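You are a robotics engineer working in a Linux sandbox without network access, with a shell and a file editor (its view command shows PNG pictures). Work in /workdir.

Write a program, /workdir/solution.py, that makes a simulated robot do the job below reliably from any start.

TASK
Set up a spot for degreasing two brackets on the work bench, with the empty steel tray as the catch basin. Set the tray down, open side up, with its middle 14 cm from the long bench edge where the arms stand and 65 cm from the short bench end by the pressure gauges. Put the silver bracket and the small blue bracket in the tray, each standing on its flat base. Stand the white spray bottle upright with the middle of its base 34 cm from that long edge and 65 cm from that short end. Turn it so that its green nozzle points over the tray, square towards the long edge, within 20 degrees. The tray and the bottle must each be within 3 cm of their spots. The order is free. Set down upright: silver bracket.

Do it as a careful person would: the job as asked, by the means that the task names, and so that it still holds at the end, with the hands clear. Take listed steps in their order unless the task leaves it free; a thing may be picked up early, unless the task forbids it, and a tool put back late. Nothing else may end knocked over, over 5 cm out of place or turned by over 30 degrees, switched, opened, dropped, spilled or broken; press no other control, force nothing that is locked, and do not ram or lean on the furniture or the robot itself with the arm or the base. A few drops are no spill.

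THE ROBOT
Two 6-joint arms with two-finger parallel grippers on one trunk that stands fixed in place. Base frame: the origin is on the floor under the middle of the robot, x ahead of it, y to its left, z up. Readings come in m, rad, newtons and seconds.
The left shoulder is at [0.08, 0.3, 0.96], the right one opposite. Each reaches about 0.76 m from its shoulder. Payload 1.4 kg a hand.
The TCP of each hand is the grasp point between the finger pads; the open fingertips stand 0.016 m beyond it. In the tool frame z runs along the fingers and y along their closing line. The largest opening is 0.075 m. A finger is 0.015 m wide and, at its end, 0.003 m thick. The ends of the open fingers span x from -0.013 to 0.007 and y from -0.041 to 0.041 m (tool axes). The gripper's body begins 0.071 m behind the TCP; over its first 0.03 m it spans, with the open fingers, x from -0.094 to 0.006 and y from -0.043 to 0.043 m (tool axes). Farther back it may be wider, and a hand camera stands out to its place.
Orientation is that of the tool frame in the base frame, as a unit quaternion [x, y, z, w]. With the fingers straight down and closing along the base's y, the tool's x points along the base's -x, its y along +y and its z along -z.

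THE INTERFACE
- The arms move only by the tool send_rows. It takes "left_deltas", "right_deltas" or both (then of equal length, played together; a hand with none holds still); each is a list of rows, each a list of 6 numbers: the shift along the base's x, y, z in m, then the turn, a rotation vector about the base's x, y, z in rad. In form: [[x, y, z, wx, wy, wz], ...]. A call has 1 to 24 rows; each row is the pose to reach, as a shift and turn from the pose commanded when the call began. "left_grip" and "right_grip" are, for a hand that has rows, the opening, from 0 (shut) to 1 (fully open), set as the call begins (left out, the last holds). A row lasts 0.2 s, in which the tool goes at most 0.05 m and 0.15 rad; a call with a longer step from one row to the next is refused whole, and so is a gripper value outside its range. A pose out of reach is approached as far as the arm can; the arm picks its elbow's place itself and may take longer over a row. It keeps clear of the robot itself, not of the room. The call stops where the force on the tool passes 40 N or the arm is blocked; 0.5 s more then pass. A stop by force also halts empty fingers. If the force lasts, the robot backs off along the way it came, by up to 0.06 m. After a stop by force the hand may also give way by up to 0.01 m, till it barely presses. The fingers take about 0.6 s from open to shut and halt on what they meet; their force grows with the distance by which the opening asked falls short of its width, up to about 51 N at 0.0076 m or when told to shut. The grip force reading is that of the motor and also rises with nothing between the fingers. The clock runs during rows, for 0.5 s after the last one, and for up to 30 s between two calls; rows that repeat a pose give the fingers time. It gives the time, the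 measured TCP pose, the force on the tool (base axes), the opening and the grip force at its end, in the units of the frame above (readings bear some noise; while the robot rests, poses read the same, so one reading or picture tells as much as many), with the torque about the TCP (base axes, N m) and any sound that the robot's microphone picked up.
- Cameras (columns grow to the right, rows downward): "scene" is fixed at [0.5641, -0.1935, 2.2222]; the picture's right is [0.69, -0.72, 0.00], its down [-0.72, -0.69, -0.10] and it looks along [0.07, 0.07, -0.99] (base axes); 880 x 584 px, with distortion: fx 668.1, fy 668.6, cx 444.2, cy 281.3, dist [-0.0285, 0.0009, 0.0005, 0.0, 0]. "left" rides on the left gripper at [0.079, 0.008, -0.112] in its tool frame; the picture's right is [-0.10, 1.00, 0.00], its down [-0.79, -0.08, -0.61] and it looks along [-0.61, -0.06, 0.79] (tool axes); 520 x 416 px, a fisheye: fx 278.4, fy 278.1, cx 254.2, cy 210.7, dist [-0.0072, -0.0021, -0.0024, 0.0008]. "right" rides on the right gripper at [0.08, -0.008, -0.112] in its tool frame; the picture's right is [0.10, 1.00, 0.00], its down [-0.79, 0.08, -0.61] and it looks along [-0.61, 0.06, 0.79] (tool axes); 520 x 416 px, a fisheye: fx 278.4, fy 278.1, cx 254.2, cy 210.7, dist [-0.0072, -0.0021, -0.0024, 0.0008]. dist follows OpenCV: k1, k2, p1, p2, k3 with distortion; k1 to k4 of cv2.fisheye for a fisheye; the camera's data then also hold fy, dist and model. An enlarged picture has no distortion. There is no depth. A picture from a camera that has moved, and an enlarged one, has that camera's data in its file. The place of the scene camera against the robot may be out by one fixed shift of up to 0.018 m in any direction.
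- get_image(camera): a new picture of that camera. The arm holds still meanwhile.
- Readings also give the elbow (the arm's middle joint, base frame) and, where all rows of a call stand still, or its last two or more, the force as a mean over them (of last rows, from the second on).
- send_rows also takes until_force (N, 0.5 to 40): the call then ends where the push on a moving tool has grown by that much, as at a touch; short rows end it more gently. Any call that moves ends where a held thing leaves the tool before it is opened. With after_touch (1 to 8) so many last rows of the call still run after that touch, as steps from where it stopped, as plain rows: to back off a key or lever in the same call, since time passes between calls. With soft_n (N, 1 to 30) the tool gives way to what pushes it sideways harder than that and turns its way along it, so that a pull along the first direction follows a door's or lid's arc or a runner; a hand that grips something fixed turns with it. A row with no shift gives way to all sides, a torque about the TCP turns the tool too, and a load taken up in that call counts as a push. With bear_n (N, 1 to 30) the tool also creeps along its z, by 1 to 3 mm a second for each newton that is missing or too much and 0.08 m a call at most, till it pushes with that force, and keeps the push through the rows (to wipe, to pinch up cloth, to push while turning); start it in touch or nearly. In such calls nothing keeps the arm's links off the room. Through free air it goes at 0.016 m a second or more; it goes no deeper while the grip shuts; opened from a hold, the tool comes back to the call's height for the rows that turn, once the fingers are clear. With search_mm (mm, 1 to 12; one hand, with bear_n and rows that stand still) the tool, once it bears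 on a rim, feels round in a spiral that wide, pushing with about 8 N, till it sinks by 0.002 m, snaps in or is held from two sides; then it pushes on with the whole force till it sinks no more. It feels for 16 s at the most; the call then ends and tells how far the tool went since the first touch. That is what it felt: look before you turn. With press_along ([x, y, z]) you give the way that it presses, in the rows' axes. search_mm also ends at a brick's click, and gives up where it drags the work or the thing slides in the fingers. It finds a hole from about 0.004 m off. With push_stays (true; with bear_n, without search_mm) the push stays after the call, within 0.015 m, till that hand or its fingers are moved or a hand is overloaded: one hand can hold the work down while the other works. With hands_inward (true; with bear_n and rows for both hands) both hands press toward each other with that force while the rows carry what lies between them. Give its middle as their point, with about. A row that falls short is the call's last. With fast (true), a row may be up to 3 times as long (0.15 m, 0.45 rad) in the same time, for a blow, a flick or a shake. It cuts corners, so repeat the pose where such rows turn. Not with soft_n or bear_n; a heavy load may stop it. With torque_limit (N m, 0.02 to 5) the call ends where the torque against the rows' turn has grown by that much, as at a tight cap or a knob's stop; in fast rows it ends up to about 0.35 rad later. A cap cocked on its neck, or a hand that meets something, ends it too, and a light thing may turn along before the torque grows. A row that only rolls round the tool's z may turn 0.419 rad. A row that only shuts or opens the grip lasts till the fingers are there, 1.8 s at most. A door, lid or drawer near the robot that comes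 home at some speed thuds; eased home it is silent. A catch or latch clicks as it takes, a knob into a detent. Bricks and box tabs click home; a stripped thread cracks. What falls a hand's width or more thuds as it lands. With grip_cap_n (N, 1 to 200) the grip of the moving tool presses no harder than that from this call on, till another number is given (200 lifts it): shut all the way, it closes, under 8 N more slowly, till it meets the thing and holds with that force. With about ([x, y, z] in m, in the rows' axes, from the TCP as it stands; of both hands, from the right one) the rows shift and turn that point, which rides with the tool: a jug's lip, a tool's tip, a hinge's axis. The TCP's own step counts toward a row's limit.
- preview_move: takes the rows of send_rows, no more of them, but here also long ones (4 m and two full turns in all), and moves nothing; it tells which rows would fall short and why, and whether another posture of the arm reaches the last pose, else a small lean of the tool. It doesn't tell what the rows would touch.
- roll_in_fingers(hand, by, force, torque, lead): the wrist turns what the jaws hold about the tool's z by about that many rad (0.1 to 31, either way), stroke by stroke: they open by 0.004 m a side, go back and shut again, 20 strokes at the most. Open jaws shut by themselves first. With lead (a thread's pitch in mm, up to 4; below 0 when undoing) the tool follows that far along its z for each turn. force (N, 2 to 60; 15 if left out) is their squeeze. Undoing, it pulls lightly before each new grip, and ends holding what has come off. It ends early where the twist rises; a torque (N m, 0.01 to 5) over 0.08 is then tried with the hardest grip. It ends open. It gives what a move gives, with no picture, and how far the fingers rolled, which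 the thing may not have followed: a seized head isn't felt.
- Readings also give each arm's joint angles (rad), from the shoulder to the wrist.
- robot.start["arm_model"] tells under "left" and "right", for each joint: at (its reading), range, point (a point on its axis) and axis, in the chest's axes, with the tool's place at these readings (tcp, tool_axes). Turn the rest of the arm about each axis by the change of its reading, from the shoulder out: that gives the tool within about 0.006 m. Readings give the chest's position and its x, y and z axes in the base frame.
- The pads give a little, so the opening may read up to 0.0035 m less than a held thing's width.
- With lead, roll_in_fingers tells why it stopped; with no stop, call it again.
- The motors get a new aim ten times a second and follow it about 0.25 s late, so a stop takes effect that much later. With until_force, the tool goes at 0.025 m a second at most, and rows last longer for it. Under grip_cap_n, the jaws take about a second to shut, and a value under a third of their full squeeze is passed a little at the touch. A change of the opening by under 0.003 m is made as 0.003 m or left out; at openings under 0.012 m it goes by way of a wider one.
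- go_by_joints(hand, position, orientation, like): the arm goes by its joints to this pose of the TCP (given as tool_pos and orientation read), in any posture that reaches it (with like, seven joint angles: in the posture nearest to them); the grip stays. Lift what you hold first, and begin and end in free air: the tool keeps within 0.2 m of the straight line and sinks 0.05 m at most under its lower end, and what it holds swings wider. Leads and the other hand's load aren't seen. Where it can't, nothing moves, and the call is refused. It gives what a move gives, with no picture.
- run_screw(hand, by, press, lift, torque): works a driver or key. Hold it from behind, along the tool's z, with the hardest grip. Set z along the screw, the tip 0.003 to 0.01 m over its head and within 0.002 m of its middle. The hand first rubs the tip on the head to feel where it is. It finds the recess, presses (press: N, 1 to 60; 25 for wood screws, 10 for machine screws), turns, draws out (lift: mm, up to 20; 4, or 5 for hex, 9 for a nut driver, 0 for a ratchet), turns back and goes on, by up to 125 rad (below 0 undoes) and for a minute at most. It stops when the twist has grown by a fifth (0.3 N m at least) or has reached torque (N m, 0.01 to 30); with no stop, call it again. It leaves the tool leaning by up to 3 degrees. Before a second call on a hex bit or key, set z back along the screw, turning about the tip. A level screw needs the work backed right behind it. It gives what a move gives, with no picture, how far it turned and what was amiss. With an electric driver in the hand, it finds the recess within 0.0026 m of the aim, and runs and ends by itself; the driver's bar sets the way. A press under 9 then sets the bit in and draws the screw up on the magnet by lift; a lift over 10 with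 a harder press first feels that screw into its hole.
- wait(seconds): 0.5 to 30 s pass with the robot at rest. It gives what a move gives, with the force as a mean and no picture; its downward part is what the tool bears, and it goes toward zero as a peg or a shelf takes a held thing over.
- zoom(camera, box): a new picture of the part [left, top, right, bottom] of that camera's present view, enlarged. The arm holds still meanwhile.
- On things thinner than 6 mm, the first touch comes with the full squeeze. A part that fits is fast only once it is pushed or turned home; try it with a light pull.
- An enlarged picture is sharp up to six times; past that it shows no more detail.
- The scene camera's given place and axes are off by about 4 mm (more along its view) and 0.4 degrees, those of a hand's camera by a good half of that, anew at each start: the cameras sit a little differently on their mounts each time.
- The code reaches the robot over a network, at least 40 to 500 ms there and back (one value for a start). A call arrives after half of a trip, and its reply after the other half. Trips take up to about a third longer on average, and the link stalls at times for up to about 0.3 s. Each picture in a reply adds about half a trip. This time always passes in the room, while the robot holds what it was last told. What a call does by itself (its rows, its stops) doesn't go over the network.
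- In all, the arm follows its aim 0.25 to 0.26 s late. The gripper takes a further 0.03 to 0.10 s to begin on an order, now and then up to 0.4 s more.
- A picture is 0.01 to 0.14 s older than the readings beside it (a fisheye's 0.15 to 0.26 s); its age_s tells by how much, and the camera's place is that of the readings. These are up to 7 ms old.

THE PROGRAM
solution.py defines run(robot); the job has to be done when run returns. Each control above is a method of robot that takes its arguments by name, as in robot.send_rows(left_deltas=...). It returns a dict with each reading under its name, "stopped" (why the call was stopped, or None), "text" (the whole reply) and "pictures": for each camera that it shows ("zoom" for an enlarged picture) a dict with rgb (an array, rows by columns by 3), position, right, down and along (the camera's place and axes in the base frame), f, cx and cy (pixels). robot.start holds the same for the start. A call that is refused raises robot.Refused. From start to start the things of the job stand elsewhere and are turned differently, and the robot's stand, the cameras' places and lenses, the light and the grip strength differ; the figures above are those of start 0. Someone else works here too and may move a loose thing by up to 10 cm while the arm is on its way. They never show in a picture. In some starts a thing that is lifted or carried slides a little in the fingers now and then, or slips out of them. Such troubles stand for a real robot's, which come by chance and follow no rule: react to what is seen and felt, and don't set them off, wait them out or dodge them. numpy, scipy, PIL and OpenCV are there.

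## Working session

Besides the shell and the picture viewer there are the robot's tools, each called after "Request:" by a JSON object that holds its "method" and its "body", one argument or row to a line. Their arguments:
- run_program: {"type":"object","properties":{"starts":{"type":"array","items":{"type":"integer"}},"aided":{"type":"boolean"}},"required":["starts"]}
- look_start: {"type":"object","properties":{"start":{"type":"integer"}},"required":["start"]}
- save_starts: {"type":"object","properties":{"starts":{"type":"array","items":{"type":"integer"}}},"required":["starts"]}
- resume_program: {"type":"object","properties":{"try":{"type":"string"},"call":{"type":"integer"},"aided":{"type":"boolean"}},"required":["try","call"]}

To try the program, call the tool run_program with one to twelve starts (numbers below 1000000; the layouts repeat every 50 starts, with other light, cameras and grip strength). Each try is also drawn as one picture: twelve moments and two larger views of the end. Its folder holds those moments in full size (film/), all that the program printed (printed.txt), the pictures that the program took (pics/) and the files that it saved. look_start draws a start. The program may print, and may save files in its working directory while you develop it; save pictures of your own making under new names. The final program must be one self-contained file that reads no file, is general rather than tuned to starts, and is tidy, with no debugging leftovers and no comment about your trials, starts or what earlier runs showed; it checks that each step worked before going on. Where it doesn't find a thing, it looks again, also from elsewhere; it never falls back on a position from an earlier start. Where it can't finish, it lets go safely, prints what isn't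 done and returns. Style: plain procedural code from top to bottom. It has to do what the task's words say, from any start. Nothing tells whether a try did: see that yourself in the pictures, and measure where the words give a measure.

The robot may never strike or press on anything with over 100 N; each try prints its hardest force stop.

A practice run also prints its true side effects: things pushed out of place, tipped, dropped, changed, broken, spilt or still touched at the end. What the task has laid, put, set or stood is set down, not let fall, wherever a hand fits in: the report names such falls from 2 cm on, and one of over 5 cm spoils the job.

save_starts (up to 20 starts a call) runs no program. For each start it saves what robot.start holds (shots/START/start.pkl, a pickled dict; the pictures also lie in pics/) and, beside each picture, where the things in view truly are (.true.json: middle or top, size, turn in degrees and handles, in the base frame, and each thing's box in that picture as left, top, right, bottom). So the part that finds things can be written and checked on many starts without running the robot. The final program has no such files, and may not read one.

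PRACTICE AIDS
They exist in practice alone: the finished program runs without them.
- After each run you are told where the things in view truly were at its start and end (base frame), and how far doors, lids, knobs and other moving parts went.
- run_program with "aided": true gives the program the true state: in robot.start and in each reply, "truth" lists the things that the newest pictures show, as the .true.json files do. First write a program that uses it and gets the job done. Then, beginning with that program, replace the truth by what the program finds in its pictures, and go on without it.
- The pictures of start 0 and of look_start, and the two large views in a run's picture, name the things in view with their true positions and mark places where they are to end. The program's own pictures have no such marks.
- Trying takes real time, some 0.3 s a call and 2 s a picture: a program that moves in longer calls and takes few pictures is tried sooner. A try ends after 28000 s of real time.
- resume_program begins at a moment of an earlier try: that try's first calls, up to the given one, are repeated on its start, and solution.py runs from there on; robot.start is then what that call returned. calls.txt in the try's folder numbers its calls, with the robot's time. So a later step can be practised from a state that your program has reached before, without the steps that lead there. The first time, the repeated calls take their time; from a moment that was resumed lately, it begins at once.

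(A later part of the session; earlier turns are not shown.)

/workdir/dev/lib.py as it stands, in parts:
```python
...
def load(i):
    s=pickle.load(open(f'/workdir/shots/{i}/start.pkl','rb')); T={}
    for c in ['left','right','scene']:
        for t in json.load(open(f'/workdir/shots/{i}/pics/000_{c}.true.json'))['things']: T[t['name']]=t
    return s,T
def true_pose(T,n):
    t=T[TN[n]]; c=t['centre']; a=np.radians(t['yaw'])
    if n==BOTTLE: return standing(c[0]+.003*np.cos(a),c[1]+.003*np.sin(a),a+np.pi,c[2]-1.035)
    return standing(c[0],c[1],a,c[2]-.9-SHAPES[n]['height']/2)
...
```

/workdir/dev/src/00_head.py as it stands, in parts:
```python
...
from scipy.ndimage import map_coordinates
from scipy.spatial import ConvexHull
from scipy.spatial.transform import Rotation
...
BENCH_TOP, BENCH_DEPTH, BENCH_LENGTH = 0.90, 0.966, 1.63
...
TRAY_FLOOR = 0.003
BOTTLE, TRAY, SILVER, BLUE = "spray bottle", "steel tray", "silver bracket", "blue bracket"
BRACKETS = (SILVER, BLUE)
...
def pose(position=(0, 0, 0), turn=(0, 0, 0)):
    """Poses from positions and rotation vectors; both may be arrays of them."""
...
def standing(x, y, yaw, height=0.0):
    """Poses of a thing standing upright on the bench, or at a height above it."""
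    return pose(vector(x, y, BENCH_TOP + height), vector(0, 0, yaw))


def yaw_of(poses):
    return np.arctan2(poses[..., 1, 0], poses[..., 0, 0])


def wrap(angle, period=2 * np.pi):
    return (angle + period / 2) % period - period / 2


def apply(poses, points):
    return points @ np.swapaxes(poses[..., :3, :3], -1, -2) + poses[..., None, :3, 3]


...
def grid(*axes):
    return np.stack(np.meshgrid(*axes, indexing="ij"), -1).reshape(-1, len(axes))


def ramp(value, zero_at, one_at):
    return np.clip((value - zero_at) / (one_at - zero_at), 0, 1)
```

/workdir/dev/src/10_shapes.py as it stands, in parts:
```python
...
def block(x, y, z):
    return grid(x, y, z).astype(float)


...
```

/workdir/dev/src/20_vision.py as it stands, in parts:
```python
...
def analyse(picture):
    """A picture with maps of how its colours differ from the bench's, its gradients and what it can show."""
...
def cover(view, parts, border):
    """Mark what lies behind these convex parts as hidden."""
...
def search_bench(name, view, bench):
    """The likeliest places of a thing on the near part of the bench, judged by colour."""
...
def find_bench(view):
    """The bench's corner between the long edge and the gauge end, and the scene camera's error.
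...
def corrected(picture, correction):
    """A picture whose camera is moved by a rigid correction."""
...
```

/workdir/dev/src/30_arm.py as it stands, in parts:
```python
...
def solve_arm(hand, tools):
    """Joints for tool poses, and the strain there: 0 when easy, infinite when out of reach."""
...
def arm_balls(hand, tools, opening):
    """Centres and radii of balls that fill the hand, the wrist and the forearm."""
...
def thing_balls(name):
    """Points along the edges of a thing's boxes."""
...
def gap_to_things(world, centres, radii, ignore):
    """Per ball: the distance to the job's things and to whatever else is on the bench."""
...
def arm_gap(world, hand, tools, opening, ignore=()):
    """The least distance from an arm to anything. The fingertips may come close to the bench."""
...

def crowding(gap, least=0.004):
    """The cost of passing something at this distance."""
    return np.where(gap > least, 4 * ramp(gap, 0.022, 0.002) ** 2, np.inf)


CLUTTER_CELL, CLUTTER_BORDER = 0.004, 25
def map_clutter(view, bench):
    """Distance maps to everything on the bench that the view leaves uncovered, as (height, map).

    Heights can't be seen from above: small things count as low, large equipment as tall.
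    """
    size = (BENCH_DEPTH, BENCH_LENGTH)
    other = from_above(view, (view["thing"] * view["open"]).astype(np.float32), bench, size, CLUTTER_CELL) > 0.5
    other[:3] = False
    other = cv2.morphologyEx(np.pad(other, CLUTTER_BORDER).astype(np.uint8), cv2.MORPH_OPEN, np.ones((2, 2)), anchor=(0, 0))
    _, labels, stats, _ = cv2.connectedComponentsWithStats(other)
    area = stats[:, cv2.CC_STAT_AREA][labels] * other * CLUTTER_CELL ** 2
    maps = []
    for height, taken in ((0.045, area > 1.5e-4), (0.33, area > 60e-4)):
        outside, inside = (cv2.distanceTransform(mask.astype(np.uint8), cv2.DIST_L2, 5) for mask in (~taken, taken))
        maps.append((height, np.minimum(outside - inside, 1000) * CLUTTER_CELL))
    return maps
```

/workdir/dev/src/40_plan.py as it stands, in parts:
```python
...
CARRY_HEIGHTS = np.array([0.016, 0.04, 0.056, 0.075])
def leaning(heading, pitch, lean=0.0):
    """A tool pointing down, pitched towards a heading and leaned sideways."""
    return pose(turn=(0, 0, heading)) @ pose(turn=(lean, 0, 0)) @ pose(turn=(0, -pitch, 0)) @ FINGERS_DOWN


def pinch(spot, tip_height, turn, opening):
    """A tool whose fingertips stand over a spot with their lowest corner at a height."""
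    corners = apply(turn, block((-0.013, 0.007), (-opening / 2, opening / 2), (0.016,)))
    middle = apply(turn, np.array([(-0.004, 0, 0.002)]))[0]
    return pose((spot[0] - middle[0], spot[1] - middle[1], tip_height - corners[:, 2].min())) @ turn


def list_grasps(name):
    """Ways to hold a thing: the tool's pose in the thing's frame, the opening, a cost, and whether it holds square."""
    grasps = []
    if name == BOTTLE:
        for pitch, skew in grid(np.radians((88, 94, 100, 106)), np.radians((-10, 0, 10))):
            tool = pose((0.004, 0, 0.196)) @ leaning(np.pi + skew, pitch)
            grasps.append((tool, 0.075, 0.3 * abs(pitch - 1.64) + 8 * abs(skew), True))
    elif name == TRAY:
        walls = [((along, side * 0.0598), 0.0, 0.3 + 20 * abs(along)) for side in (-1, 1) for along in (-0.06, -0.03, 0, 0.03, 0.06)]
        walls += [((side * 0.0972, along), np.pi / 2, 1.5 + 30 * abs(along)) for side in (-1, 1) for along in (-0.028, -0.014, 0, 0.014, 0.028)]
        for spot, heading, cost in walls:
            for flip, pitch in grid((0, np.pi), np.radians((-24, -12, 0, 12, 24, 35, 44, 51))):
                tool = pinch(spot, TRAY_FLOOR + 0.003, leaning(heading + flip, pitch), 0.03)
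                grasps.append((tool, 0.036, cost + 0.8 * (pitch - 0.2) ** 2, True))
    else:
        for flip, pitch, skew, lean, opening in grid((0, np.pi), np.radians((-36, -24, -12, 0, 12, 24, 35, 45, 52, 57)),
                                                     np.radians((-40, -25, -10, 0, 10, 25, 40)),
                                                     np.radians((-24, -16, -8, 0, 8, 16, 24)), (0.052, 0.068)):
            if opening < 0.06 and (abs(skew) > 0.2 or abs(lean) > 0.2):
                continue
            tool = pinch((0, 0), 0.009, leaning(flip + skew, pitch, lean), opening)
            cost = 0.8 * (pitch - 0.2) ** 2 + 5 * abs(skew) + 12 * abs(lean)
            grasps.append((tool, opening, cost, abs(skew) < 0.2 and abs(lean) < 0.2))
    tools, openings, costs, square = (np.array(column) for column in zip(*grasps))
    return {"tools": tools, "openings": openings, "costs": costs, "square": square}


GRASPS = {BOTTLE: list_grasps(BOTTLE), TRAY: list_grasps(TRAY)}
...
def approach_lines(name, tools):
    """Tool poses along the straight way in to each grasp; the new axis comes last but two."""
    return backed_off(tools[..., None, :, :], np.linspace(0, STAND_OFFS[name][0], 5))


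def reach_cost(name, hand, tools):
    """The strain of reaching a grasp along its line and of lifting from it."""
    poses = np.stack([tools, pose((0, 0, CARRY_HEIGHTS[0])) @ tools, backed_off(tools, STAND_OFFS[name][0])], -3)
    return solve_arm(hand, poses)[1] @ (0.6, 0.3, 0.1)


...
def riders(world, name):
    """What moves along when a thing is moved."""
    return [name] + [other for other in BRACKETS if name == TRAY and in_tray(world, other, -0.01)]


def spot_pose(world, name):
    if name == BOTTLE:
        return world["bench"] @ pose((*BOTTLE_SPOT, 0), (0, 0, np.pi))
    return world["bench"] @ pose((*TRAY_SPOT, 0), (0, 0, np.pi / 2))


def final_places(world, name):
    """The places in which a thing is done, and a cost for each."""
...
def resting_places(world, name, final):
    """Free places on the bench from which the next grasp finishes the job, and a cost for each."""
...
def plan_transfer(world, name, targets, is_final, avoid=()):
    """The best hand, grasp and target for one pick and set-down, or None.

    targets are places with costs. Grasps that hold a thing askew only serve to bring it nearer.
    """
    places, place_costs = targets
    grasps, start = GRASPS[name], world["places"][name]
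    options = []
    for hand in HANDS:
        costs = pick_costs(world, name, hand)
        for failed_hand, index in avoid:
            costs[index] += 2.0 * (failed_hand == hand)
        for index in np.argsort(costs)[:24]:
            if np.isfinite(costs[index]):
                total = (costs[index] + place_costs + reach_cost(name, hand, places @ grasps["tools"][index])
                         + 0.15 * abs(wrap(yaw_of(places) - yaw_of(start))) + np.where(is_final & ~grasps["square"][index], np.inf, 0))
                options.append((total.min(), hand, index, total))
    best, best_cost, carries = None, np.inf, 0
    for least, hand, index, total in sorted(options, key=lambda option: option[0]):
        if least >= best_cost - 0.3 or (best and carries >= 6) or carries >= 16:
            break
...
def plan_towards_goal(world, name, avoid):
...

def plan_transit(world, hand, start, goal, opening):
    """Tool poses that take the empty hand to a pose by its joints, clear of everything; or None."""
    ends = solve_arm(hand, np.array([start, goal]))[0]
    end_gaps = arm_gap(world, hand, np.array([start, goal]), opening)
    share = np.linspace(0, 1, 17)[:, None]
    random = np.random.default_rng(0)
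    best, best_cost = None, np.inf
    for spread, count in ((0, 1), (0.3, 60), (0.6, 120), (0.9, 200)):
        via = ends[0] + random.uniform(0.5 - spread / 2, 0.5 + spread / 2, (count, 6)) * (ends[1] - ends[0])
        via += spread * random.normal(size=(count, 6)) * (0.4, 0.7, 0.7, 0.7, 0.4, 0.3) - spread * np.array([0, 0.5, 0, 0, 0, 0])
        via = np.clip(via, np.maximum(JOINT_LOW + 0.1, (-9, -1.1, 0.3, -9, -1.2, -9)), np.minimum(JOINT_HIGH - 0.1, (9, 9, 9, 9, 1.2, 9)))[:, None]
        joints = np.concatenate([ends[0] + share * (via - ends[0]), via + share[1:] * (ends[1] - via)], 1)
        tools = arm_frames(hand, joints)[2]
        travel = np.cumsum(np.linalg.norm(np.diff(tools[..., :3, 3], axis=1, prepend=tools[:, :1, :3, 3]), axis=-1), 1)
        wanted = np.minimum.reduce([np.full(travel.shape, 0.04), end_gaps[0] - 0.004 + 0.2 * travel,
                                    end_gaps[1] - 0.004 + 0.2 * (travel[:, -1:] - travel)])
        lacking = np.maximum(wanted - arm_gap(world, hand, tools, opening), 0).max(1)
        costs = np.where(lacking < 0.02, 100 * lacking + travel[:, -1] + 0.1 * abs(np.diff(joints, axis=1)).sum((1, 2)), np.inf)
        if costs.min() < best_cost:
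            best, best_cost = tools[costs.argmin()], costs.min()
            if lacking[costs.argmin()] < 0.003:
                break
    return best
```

View /workdir/dev/a.png

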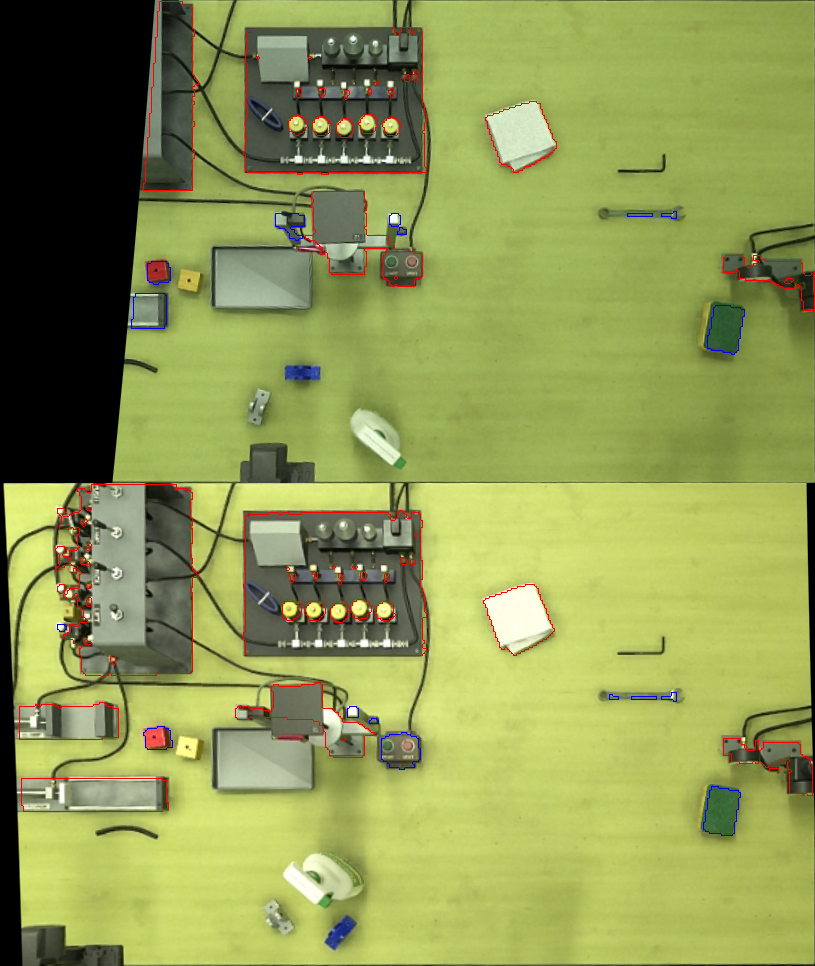

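```bash
cd /workdir/dev; cat > t_r.py <<'E'
from lib import *
w={'bench':standing(.33,-1.045,0),'clutter':[],'places':{}}
for y in (0.0,0.05,0.12,0.36):
  for pitch in (51,54,57):
    for tip in (.006,.010):
      o=[]
      for along,skew in ((.028,0),(.028,-12),(.036,0),(.036,-12)):
        best=0;g=0
        for side in (-1,1):
          for x in np.arange(.68,.8,.002):
            P=standing(x,y,-np.pi/2); w['places']={TRAY:P}
            t=P@pinch((side*.0972,-along),tip,leaning(np.pi/2+np.radians(skew),np.radians(pitch)),.03)
            if np.isfinite(reach_cost(TRAY,'left',t)) and x>best: best=x; g=arm_gap(w,'left',t,.036)
        o.append(f'{best:.3f}({g*1000:.0f})')
      print(y,pitch,tip,*o)
E
python t_r.py
python - <<'E'
import os; os.chdir('/workdir/dev'); import sys; sys.path.insert(0,'.')
from lib import *
R=[]
for i in range(40):
    s,T=load(i); p=true_pose(T,TRAY); R.append((p[0,3],p[1,3],np.hypot(p[0,3]-.08,p[1,3]-.3),T['work bench front']['top'][0]-.13,i))
print(np.array(sorted(R,key=lambda r:-r[2]))[:16])
log=pickle.load(open('../runs/005_start0/log.pkl','rb'))
for r in log:
    if 'left_tool_pos' in r:
        for h in HANDS:
            P=pose(r[h+'_tool_pos'],Rotation.from_quat(r[h+'_orientation']).as_rotvec()); j,st=solve_arm(h,P)
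            print(h,j,np.array(r[h+'_joint angles']),st)
print(log[0]['text'])
E
```

```text
0.0 51 0.006 0.716(9) 0.724(7) 0.724(5) 0.732(1)
0.0 51 0.01 0.716(12) 0.722(10) 0.724(7) 0.730(4)
0.0 54 0.006 0.730(7) 0.738(5) 0.738(5) 0.746(1)
0.0 54 0.01 0.728(11) 0.736(9) 0.736(7) 0.744(3)
0.0 57 0.006 0.742(-1) 0.750(-1) 0.750(-1) 0.758(-1)
0.0 57 0.01 0.740(3) 0.748(3) 0.748(3) 0.756(2)
0.05 51 0.006 0.734(9) 0.738(7) 0.742(5) 0.746(1)
0.05 51 0.01 0.732(12) 0.738(10) 0.740(7) 0.746(4)
0.05 54 0.006 0.746(7) 0.752(5) 0.754(5) 0.760(1)
0.05 54 0.01 0.746(11) 0.750(9) 0.754(7) 0.758(3)
0.05 57 0.006 0.760(-1) 0.764(-1) 0.768(-1) 0.772(-1)
0.05 57 0.01 0.758(3) 0.762(3) 0.766(3) 0.770(2)
0.12 51 0.006 0.750(9) 0.750(7) 0.758(5) 0.758(1)
0.12 51 0.01 0.748(12) 0.750(10) 0.756(7) 0.758(4)
0.12 54 0.006 0.762(7) 0.764(5) 0.770(5) 0.772(1)
0.12 54 0.01 0.762(11) 0.762(9) 0.770(7) 0.770(3)
0.12 57 0.006 0.774(-1) 0.776(-1) 0.782(-1) 0.784(-1)
0.12 57 0.01 0.774(3) 0.774(3) 0.782(3) 0.782(2)
0.36 51 0.006 0.756(9) 0.754(12) 0.764(5) 0.762(8)
0.36 51 0.01 0.754(12) 0.752(13) 0.762(7) 0.760(11)
0.36 54 0.006 0.768(7) 0.766(7) 0.776(5) 0.774(6)
0.36 54 0.01 0.766(11) 0.764(11) 0.774(7) 0.772(10)
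0.36 57 0.006 0.780(-1) 0.778(-1) 0.788(-1) 0.786(-1)
0.36 57 0.01 0.778(3) 0.776(3) 0.786(3) 0.784(3)
[[ 0.744  0.054  0.708  0.33  31.   ]
 [ 0.714  0.028  0.69   0.33  34.   ]
 [ 0.739  0.359  0.662  0.33   8.   ]
 [ 0.727  0.259  0.648  0.33  30.   ]
 [ 0.695  0.144  0.634  0.48  36.   ]
 [ 0.69   0.143  0.63   0.33  38.   ]
 [ 0.709  0.271  0.63   0.38   0.   ]
 [ 0.708  0.263  0.629  0.48  23.   ]
 [ 0.705  0.261  0.626  0.48   5.   ]
 [ 0.703  0.239  0.626  0.38  14.   ]
 [ 0.705  0.284  0.625  0.48  17.   ]
 [ 0.7    0.229  0.624  0.38  32.   ]
 [ 0.697  0.257  0.618  0.33  25.   ]
 [ 0.673  0.144  0.613  0.38  13.   ]
 [ 0.69   0.258  0.611  0.33  19.   ]
 [ 0.686  0.227  0.61   0.33  27.   ]]
left [-0.007  0.079  1.325  1.497  0.006  0.003] [ 0.007  0.079  0.     1.566  1.497  1.578 -0.003] inf
right [ 0.004  0.074  1.34   1.48   0.006 -0.004] [ 0.003  0.073  0.     1.581  1.48   1.566 -0.003] 1.3199754405981359
left [ 0.123 -0.381  1.801  0.92  -0.547  0.684] [-0.122 -0.38   0.     2.042  0.92   1.026 -0.682] 0.0
right [ 0.004  0.074  1.339  1.48   0.006 -0.004] [ 0.005  0.073  0.     1.581  1.48   1.566 -0.003] 1.3284429906339656
left [ 0.056 -0.229  1.363  1.285 -0.435  0.676] [-0.056 -0.23   0.     1.604  1.285  1.136 -0.675] 0.05229955009168949
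right [ 0.004  0.074  1.339  1.481  0.006 -0.004] [ 0.003  0.073  0.     1.581  1.48   1.566 -0.003] 1.3328835498590608
left [ 0.122 -0.221  1.189  1.369 -0.545  0.683] [-0.122 -0.222  0.     1.431  1.368  1.025 -0.682] 0.39280763900186083
right [ 0.004  0.074  1.338  1.481  0.006 -0.004] [ 0.003  0.073  0.     1.58   1.48   1.566 -0.003] 1.3332109979477562
left [ 0.122 -0.222  1.183  1.37  -0.545  0.681] [-0.122 -0.222  0.     1.424  1.37   1.025 -0.682] 0.40058087794512065
right [ 0.592 -0.203  1.745  0.425  0.221 -0.16 ] [ 0.592 -0.204  0.     1.988  0.422  1.347 -0.159] 0.0
left [ 0.121 -0.221  1.183  1.37  -0.545  0.681] [-0.122 -0.222  0.     1.424  1.37   1.025 -0.682] 0.39982806461567666
right [ 0.856 -0.181  1.248  0.268 -0.86  -0.007] [ 0.855 -0.183  0.     1.491  0.267  2.429 -0.007] 0.10432763092795472
left [ 0.121 -0.221  1.183  1.371 -0.545  0.681] [-0.122 -0.222  0.     1.424  1.37   1.025 -0.682] 0.40232324182420437
right [ 0.734 -0.358  1.55   0.145 -0.735  1.566] [ 0.735 -0.358  0.     1.791  0.145  2.307  1.567] 0.004952129361238972
time_s: 1.5
left_tool_pos: [0.3055, 0.2993, 1.0247]
left_orientation: [0.005, 1.0, 0.003, 0.0]
left_contact_force: [-3.9, 0.2, -3.0]
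left_ft_torque: [0.01, -0.05, -0.05]
left_gripper_width: 0.075
left_gripper_force: 0.1
left_joint angles: [0.007, 0.079, 0.0, 1.566, 1.497, 1.578, -0.003]
left_elbow: [0.101, 0.3001, 1.223]
right_tool_pos: [0.3064, -0.2982, 1.0221]
right_orientation: [-0.004, 1.0, 0.003, 0.004]
right_contact_force: [-3.8, -0.5, -3.4]
right_ft_torque: [0.02, -0.06, 0.03]
right_gripper_width: 0.075
right_gripper_force: 0.1
right_joint angles: [0.003, 0.073, 0.0, 1.581, 1.48, 1.566, -0.003]
right_elbow: [0.099, -0.2999, 1.2232]
left joints allow a turn about the tool's z of: [2.094, -2.094]
right joints allow a turn about the tool's z of: [2.094, -2.094]
chest position: [0.0, -0.0001, 0.9601]
chest axes: [[1.0, 0.0, 0.0], [0.0, 1.0, 0.0], [0.0, 0.0, 1.0]]
```

```bash
cd /workdir/dev; python - <<'E'
import re
def sub(f,a,b):
    s=open(f).read(); assert s.count(a)==1,(f,a,s.count(a)); open(f,'w').write(s.replace(a,b))
sub('src/40_plan.py','''        walls += [((side * 0.0972, along), np.pi / 2, 1.5 + 30 * abs(along)) for side in (-1, 1) for along in (-0.028, -0.014, 0, 0.014, 0.028)]
        for spot, heading, cost in walls:
            for flip, pitch in grid((0, np.pi), np.radians((-24, -12, 0, 12, 24, 35, 44, 51))):
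                tool = pinch(spot, TRAY_FLOOR + 0.003, leaning(heading + flip, pitch), 0.03)
                grasps.append((tool, 0.036, cost + 0.8 * (pitch - 0.2) ** 2, True))
''','''        walls += [((side * 0.0972, along), np.pi / 2, 1.5 + 30 * abs(along)) for side in (-1, 1)
                  for along in (-0.034, -0.027, -0.014, 0, 0.014, 0.027, 0.034)]
        for spot, heading, cost in walls:
            for flip, pitch, opening in grid((0, np.pi), np.radians((-24, -12, 0, 12, 24, 35, 44, 50, 54, 57)), (0.036, 0.024)):
                tool = pinch(spot, np.interp(pitch, (0.87, 1.0), (0.007, 0.011)), leaning(heading + flip, pitch), opening)
                grasps.append((tool, opening, cost + 0.8 * (pitch - 0.2) ** 2 + 80 * (0.036 - opening), True))
''')
sub('src/30_arm.py','''def crowding(gap, least=0.004):
    """The cost of passing something at this distance."""
    return np.where(gap > least, 4 * ramp(gap, 0.022, 0.002) ** 2, np.inf)
''','''def crowding(gap):
    """The cost of passing something at this distance."""
    return np.where(gap > -0.002, 4 * ramp(gap, 0.022, 0.002) ** 2 + 6 * ramp(gap, 0.004, -0.002), np.inf)
''')
sub('src/30_arm.py',"bench, size, CLUTTER_CELL) > 0.5","bench, size, CLUTTER_CELL) > 0.3")
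sub('src/40_plan.py','''def plan_transit(''','''def without(world, names):
    return dict(world, places={name: place for name, place in world["places"].items() if name not in names})


def swept_room(world, plan):
    """Centres and radii of balls that fill the room which a plan needs."""
    ends = np.array([world["places"][plan["name"]], plan["target"]]) @ plan["grasp"]
    tools = np.vstack([*approach_lines(plan["name"], ends), plan["path"] @ plan["grasp"]])
    centres, radii = arm_balls(plan["hand"], tools, plan["opening"])
    own = apply(plan["path"], thing_balls(plan["name"])).reshape(-1, 3) - (0, 0, CARRY_HEIGHTS[0])
    return np.vstack([centres.reshape(-1, 3), own]), np.r_[np.tile(radii, len(tools)), np.zeros(len(own))]


def plan_clearing(world, plan, others, avoid):
    """A plan that moves one of the other things out of the way of a plan, or None."""
    centres, radii = swept_room(world, plan)
    for name in others:
        alone = dict(world, places={name: world["places"][name]}, clutter=[])
        if gap_to_things(alone, centres, radii, ()).min() > 0.004:
            continue
        low = centres[:, 2] - radii < BENCH_TOP + SHAPES[name]["height"] + 0.015
        settled = dict(world, places={**world["places"], TRAY: spot_pose(world, TRAY)})
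        places, costs = resting_places(world, name, final_places(settled, name))
        room = cKDTree(centres[low, :2]).query(places[:, :2, 3])[0] - SHAPES[name]["radius"]
        costs = costs + crowding(room - 0.02)
        if np.isfinite(costs).any():
            clearing = plan_transfer(world, name, (places, costs), np.zeros(len(places), bool), avoid)
            if clearing:
                return clearing
    return None


def plan_next(world, undone, failures, moves):
    """The next transfer: bottle and tray come first, and what is in their way is moved aside."""
    ready = [name for name in undone if name in world["places"] and (name not in BRACKETS or TRAY not in undone)]
    if ready and ready[0] in BRACKETS:
        plans = [plan for plan in (plan_towards_goal(world, name, failures) for name in ready) if plan]
        return min(plans, key=lambda plan: plan["cost"], default=None)
    for name in ready:
        plan = plan_towards_goal(world, name, failures)
        if plan is None or plan["cost"] > 9 or plan["path"][:, 2, 3].max() > BENCH_TOP + 0.045:
            others = [other for other in (*BRACKETS, TRAY) if other in world["places"] and other not in riders(world, name)
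                      and moves[other] < 3 and (plan is None or other in BRACKETS)]
            free = plan_towards_goal(without(world, others), name, failures)
            if free and (plan is None or free["cost"] < plan["cost"] - 1):
                plan = plan_clearing(world, free, others, failures) or plan
        if plan:
            return plan
    return None


def plan_transit(''')
sub('src/40_plan.py','''        for failed_hand, index in avoid:
            costs[index] += 2.0 * (failed_hand == hand)
''','''        for failed in avoid:
            costs[failed["index"] % len(costs)] += 2.0 * (failed["name"] == name and failed["hand"] == hand)
''')
sub('src/00_head.py',"import ConvexHull","import ConvexHull, cKDTree")
E
cat > t_plan.py <<'E'
from lib import *
from collections import Counter
def desc(p,w):
    G=p['grasp']; z=G[:3,2]; pitch=np.degrees(np.arctan2(G[2,0],-G[2,2]))*-1
    t=np.linalg.inv(w['bench'])@p['target']
    return f"{p['name'][:5]}:{p['hand'][0].upper()} {'FIN' if p['final'] else 'rel'} c{p['cost']:.1f} p{pitch:.0f} g{GRASPS[p['name']]['costs'][p['index']]:.1f} y{np.degrees(wrap(yaw_of(t)-np.pi/2,np.pi)):.0f} h{(p['path'][:,2,3].max()-.9)*1000:.0f}"
for i in (map(int,sys.argv[1:]) if sys.argv[1:] else range(40)):
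    s,T=load(i); v=analyse(s['pictures']['scene']); b,C,_=find_bench(v); fx,fy,_=T['work bench front']['top']; tb=standing(fx-.13,fy-.815,0)
    v=corrected(v,C); tp=true_pose(T,BLUE); e=search_bench(BLUE,v,b)[0]; sh=pose(np.r_[(tp-e)[:2,3],0]); v=corrected(v,sh)
    w={'bench':tb,'places':{n:true_pose(T,n) for n in SHAPES}}
    for n in SHAPES: cover(v,[apply(w['places'][n],p) for p in SHAPES[n]['parts']],4)
    cover(v,[apply(tb,block((-.1,.12),(0,1.63),(0,)))],0)
    w['clutter']=map_clutter(v,tb); o=[]; t0=time.time(); undone=[BOTTLE,TRAY,SILVER,BLUE]; moves=Counter()
    for k in range(12):
        p=plan_next(w,undone,[],moves)
        if p is None: o.append('NONE'); break
        o.append(desc(p,w)); w['places'][p['name']]=p['target']; moves[p['name']]+=1
        if p['final']: undone.remove(p['name'])
        if not undone: break
    print(i,' | '.join(o),f'{time.time()-t0:.0f}s',flush=True)
E
export OMP_NUM_THREADS=1; (python t_plan.py $(seq 0 19) > p1.txt 2>&1 &  python t_plan.py $(seq 20 39) > p2.txt 2>&1; wait); cat p1.txt p2.txt
```

```text
0 spray:R FIN c0.3 p100 g0.0 y-90 h16 | steel:L FIN c3.3 p50 g2.3 y-0 h40 | blue :R FIN c2.1 p52 g0.4 y90 h40 | silve:L rel c7.7 p24 g1.7 y-60 h16 | silve:R FIN c1.5 p24 g0.0 y90 h40 3s
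1 spray:R FIN c0.3 p100 g0.0 y-90 h16 | silve:L rel c9.3 p24 g0.0 y-60 h16 | blue :R rel c13.2 p52 g3.9 y-60 h16 | steel:L FIN c3.4 p50 g2.3 y-0 h16 | blue :R FIN c1.1 p12 g0.0 y90 h40 | silve:L FIN c1.5 p52 g0.4 y75 h40 7s
2 spray:R FIN c0.3 p100 g0.0 y-90 h16 | steel:L FIN c3.7 p50 g2.3 y-0 h40 | blue :R FIN c2.3 p45 g0.3 y90 h40 | silve:L rel c5.6 p24 g0.0 y-90 h16 | silve:R FIN c1.5 p24 g0.0 y90 h40 4s
3 spray:R FIN c0.3 p100 g0.0 y-90 h16 | steel:L FIN c2.1 p35 g1.6 y-0 h16 | blue :L FIN c1.9 p52 g0.4 y90 h40 | silve:L FIN c2.3 p52 g0.4 y60 h56 4s
4 spray:R FIN c0.3 p100 g0.0 y-90 h16 | steel:L FIN c7.6 p50 g2.7 y-15 h16 | blue :R FIN c1.9 p52 g0.4 y75 h40 | silve:L rel c5.7 p35 g0.1 y-90 h16 | silve:R FIN c1.0 p24 g0.0 y75 h40 4s
5 spray:R FIN c2.4 p106 g0.1 y-90 h16 | silve:R rel c12.1 p57 g4.0 y60 h16 | steel:L rel c10.2 p50 g2.3 y0 h16 | steel:R FIN c2.1 p35 g1.6 y-0 h16 | silve:R FIN c1.1 p35 g0.1 y90 h40 | blue :L rel c13.2 p57 g4.7 y-90 h16 | blue :R FIN c1.1 p35 g0.1 y90 h40 5s
6 spray:R FIN c0.3 p100 g0.0 y-90 h16 | steel:L FIN c2.5 p50 g1.9 y-0 h16 | blue :L FIN c1.5 p52 g0.4 y75 h40 | silve:L FIN c6.2 p57 g0.5 y45 h56 5s
7 spray:R FIN c3.1 p100 g0.0 y-90 h16 | silve:R rel c15.9 p57 g6.4 y-90 h16 | blue :R rel c13.2 p52 g3.9 y-90 h16 | steel:L rel c9.6 p50 g1.9 y0 h16 | steel:R FIN c2.2 p44 g1.8 y-0 h16 | silve:R FIN c1.0 p35 g0.1 y90 h40 | blue :R FIN c1.1 p45 g0.3 y90 h40 6s
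8 spray:R FIN c0.3 p100 g0.0 y-90 h16 | steel:L FIN c7.2 p54 g2.8 y-0 h75 | silve:L FIN c0.9 p35 g0.1 y90 h40 | blue :L rel c8.5 p45 g2.5 y0 h16 | blue :L FIN c2.1 p45 g0.3 y60 h40 7s
9 spray:R FIN c0.3 p100 g0.0 y-90 h16 | steel:L FIN c8.8 p50 g2.7 y-15 h75 | silve:L rel c7.1 p35 g1.0 y-90 h16 | silve:R FIN c1.1 p24 g0.0 y75 h40 | blue :R FIN c7.4 p52 g2.9 y60 h40 7s
10 spray:R FIN c2.4 p106 g0.1 y-90 h16 | steel:L rel c11.1 p50 g1.9 y0 h75 | steel:R FIN c2.1 p35 g1.6 y-0 h16 | silve:L rel c6.0 p45 g0.3 y-90 h16 | silve:R FIN c1.0 p35 g0.1 y90 h40 | blue :L rel c10.4 p52 g2.6 y-90 h16 | blue :R FIN c1.1 p35 g0.1 y90 h40 6s
11 spray:R FIN c0.3 p100 g0.0 y-90 h16 | steel:L FIN c7.7 p50 g2.7 y-15 h16 | silve:R FIN c1.3 p35 g0.1 y75 h40 | blue :R FIN c4.8 p52 g1.3 y90 h40 4s
12 spray:R FIN c0.3 p100 g0.0 y-90 h16 | steel:L FIN c3.7 p50 g2.3 y-0 h40 | silve:L FIN c2.7 p52 g0.4 y60 h40 | blue :R FIN c6.4 p52 g2.9 y90 h56 3s
13 spray:R FIN c0.3 p100 g0.0 y-90 h16 | steel:L FIN c7.5 p50 g2.7 y-15 h16 | blue :R FIN c1.1 p45 g0.3 y75 h40 | silve:L rel c5.9 p35 g0.1 y-90 h16 | silve:R FIN c1.3 p24 g0.0 y75 h40 4s
14 spray:R FIN c0.3 p100 g0.0 y-90 h16 | steel:L FIN c7.8 p50 g2.7 y-15 h16 | silve:L rel c5.9 p45 g0.3 y-90 h16 | silve:R FIN c1.1 p24 g0.0 y75 h40 | blue :L rel c5.7 p35 g0.1 y-90 h16 | blue :R FIN c1.3 p24 g0.0 y75 h40 6s
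15 spray:R FIN c0.3 p100 g0.0 y-90 h16 | steel:L FIN c3.1 p50 g1.9 y-0 h16 | blue :L FIN c0.9 p35 g0.1 y90 h40 | silve:L FIN c1.9 p45 g0.3 y60 h56 3s
16 spray:R FIN c0.3 p100 g0.0 y-90 h16 | steel:L FIN c2.5 p50 g1.9 y-0 h16 | silve:R FIN c1.2 p35 g0.1 y90 h40 | blue :R FIN c3.2 p52 g0.4 y90 h56 3s
17 spray:R FIN c2.4 p106 g0.1 y-90 h16 | blue :R rel c14.9 p57 g6.0 y-60 h16 | steel:L rel c10.0 p50 g2.3 y0 h16 | steel:R FIN c2.1 p35 g1.6 y-0 h16 | blue :R FIN c1.1 p35 g0.1 y90 h40 | silve:L rel c7.2 p45 g1.1 y60 h16 | silve:R FIN c1.4 p45 g0.3 y90 h40 6s
18 spray:R FIN c0.3 p100 g0.0 y-90 h16 | blue :R rel c7.7 p52 g1.3 y-60 h16 | steel:L rel c9.0 p50 g1.9 y-60 h16 | steel:R FIN c1.9 p12 g0.9 y-0 h16 | blue :R FIN c1.0 p24 g0.0 y90 h40 | silve:L rel c5.7 p35 g0.1 y-90 h16 | silve:R FIN c0.7 p24 g0.0 y90 h40 8s
19 spray:R FIN c0.3 p100 g0.0 y-90 h16 | steel:L FIN c5.0 p50 g1.9 y-0 h75 | silve:R FIN c1.0 p45 g0.3 y90 h40 | blue :R FIN c2.5 p52 g0.4 y90 h56 7s
20 spray:R FIN c0.5 p94 g0.0 y-90 h16 | blue :R rel c5.7 p45 g0.3 y-90 h16 | steel:R FIN c5.3 p54 g2.8 y-0 h16 | blue :R FIN c0.8 p24 g0.0 y90 h40 | silve:L rel c5.7 p35 g0.1 y-0 h16 | silve:R FIN c1.9 p24 g0.0 y90 h40 6s
21 spray:R FIN c0.3 p100 g0.0 y-90 h16 | steel:L FIN c7.6 p50 g2.7 y-15 h16 | blue :R FIN c0.9 p24 g0.0 y75 h40 | silve:L rel c8.6 p35 g2.3 y-60 h16 | silve:R FIN c1.5 p24 g0.0 y75 h40 4s
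22 spray:R FIN c0.3 p100 g0.0 y-90 h16 | steel:L FIN c4.6 p35 g2.4 y-0 h16 | silve:R FIN c1.2 p45 g0.3 y90 h40 | blue :L rel c12.6 p12 g3.5 y-90 h40 | blue :R FIN c1.4 p24 g0.0 y90 h40 4s
23 spray:R FIN c2.5 p106 g0.1 y-90 h16 | blue :R rel c16.0 p57 g7.3 y30 h16 | steel:L rel c10.2 p50 g2.3 y0 h16 | steel:R FIN c2.1 p35 g1.6 y-0 h16 | blue :R FIN c1.4 p35 g0.1 y90 h40 | silve:L rel c9.2 p52 g2.6 y60 h16 | silve:R FIN c1.4 p45 g0.3 y90 h40 4s
24 spray:R FIN c0.3 p100 g0.0 y-90 h16 | steel:R FIN c6.0 p54 g2.8 y-0 h40 | silve:R FIN c1.4 p45 g0.3 y90 h40 | blue :R FIN c6.2 p52 g2.9 y-60 h40 2s
25 spray:R FIN c0.3 p100 g0.0 y-90 h16 | steel:L FIN c4.1 p50 g1.9 y-0 h75 | blue :L FIN c1.4 p45 g0.3 y60 h40 | silve:L FIN c6.1 p57 g0.5 y45 h56 4s
26 spray:R FIN c0.4 p100 g0.0 y-90 h16 | blue :R rel c5.7 p35 g0.1 y-90 h16 | steel:R FIN c4.6 p54 g2.8 y-0 h16 | blue :R FIN c0.8 p24 g0.0 y90 h40 | silve:R FIN c2.6 p52 g0.4 y90 h56 4s
27 spray:R FIN c0.3 p100 g0.0 y-90 h16 | silve:R rel c6.3 p45 g0.3 y-60 h16 | blue :L rel c7.0 p24 g0.0 y-60 h16 | steel:L FIN c3.1 p50 g1.9 y-0 h16 | silve:R FIN c1.0 p24 g0.0 y90 h40 | blue :L FIN c1.6 p52 g0.4 y75 h40 7s
28 spray:R FIN c0.3 p100 g0.0 y-90 h16 | steel:L FIN c8.9 p50 g2.7 y-15 h75 | blue :L rel c5.7 p45 g0.3 y-90 h16 | blue :R FIN c1.1 p24 g0.0 y75 h40 | silve:L rel c5.8 p35 g0.1 y0 h16 | silve:R FIN c1.9 p24 g0.0 y75 h40 8s
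29 spray:R FIN c0.3 p100 g0.0 y-90 h16 | steel:L FIN c3.3 p44 g2.2 y-0 h40 | blue :L FIN c1.7 p45 g0.3 y60 h40 | silve:L FIN c7.3 p52 g0.4 y45 h40 2s
30 spray:R FIN c0.3 p100 g0.0 y-90 h16 | steel:L FIN c4.9 p50 g2.3 y-0 h40 | silve:R FIN c2.4 p35 g0.1 y90 h40 | blue :R FIN c4.7 p52 g1.3 y-75 h40 5s
31 spray:R FIN c0.4 p100 g0.0 y-90 h16 | silve:R rel c6.0 p35 g0.1 y-90 h16 | blue :R rel c5.9 p24 g0.0 y60 h16 | steel:L rel c12.4 p54 g2.8 y0 h16 | steel:R FIN c1.0 p0 g0.3 y-0 h16 | silve:R FIN c0.7 p24 g0.0 y90 h40 | blue :R FIN c0.9 p24 g0.0 y90 h40 8s
32 spray:R FIN c0.3 p100 g0.0 y-90 h16 | steel:L FIN c3.4 p50 g2.3 y-0 h40 | blue :R FIN c1.2 p35 g0.1 y90 h40 | silve:L FIN c1.8 p52 g0.4 y60 h40 3s
33 spray:R FIN c0.3 p100 g0.0 y-90 h16 | blue :R rel c13.9 p57 g5.7 y-60 h16 | steel:L rel c9.0 p44 g1.8 y0 h16 | steel:R FIN c2.0 p24 g1.5 y-0 h16 | blue :R FIN c1.0 p24 g0.0 y90 h40 | silve:L FIN c5.6 p57 g0.5 y45 h40 5s
34 spray:R FIN c2.2 p94 g1.4 y-90 h16 | steel:R FIN c8.4 p54 g2.8 y-0 h75 | blue :R FIN c0.9 p24 g0.0 y90 h40 | silve:L rel c5.8 p35 g0.1 y60 h16 | silve:R FIN c0.9 p24 g0.0 y90 h40 10s
35 spray:R FIN c0.3 p100 g0.0 y-90 h16 | silve:R rel c6.1 p45 g0.3 y-60 h16 | blue :R rel c5.7 p35 g0.1 y-60 h16 | steel:R FIN c7.9 p57 g3.0 y-0 h16 | blue :R FIN c1.0 p24 g0.0 y90 h40 | silve:R FIN c1.9 p35 g0.1 y90 h56 10s
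36 spray:R FIN c2.5 p106 g0.1 y-90 h16 | steel:L rel c10.0 p50 g1.9 y0 h40 | steel:R FIN c2.1 p35 g1.6 y-0 h16 | blue :L rel c5.9 p45 g0.3 y-90 h16 | blue :R FIN c1.0 p35 g0.1 y90 h40 | silve:L rel c6.0 p45 g0.3 y-90 h16 | silve:R FIN c1.0 p35 g0.1 y90 h40 4s
37 spray:R FIN c0.3 p100 g0.0 y-90 h16 | steel:L FIN c7.5 p50 g2.7 y-15 h16 | blue :R FIN c1.1 p35 g0.1 y75 h40 | silve:L rel c5.7 p35 g0.1 y-90 h16 | silve:R FIN c1.3 p24 g0.0 y75 h40 4s
38 spray:R FIN c0.5 p94 g0.0 y-90 h16 | steel:L FIN c9.4 p54 g2.8 y-15 h16 | blue :R FIN c1.0 p24 g0.0 y75 h40 | silve:L rel c5.5 p35 g0.1 y60 h16 | silve:R FIN c1.6 p24 g0.0 y75 h40 7s
39 spray:R FIN c0.3 p100 g0.0 y-90 h16 | steel:R FIN c7.7 p57 g3.0 y-0 h16 | blue :R FIN c2.2 p52 g1.3 y90 h40 | silve:L rel c5.6 p35 g0.1 y60 h16 | silve:R FIN c1.7 p24 g0.0 y90 h40 3s
```

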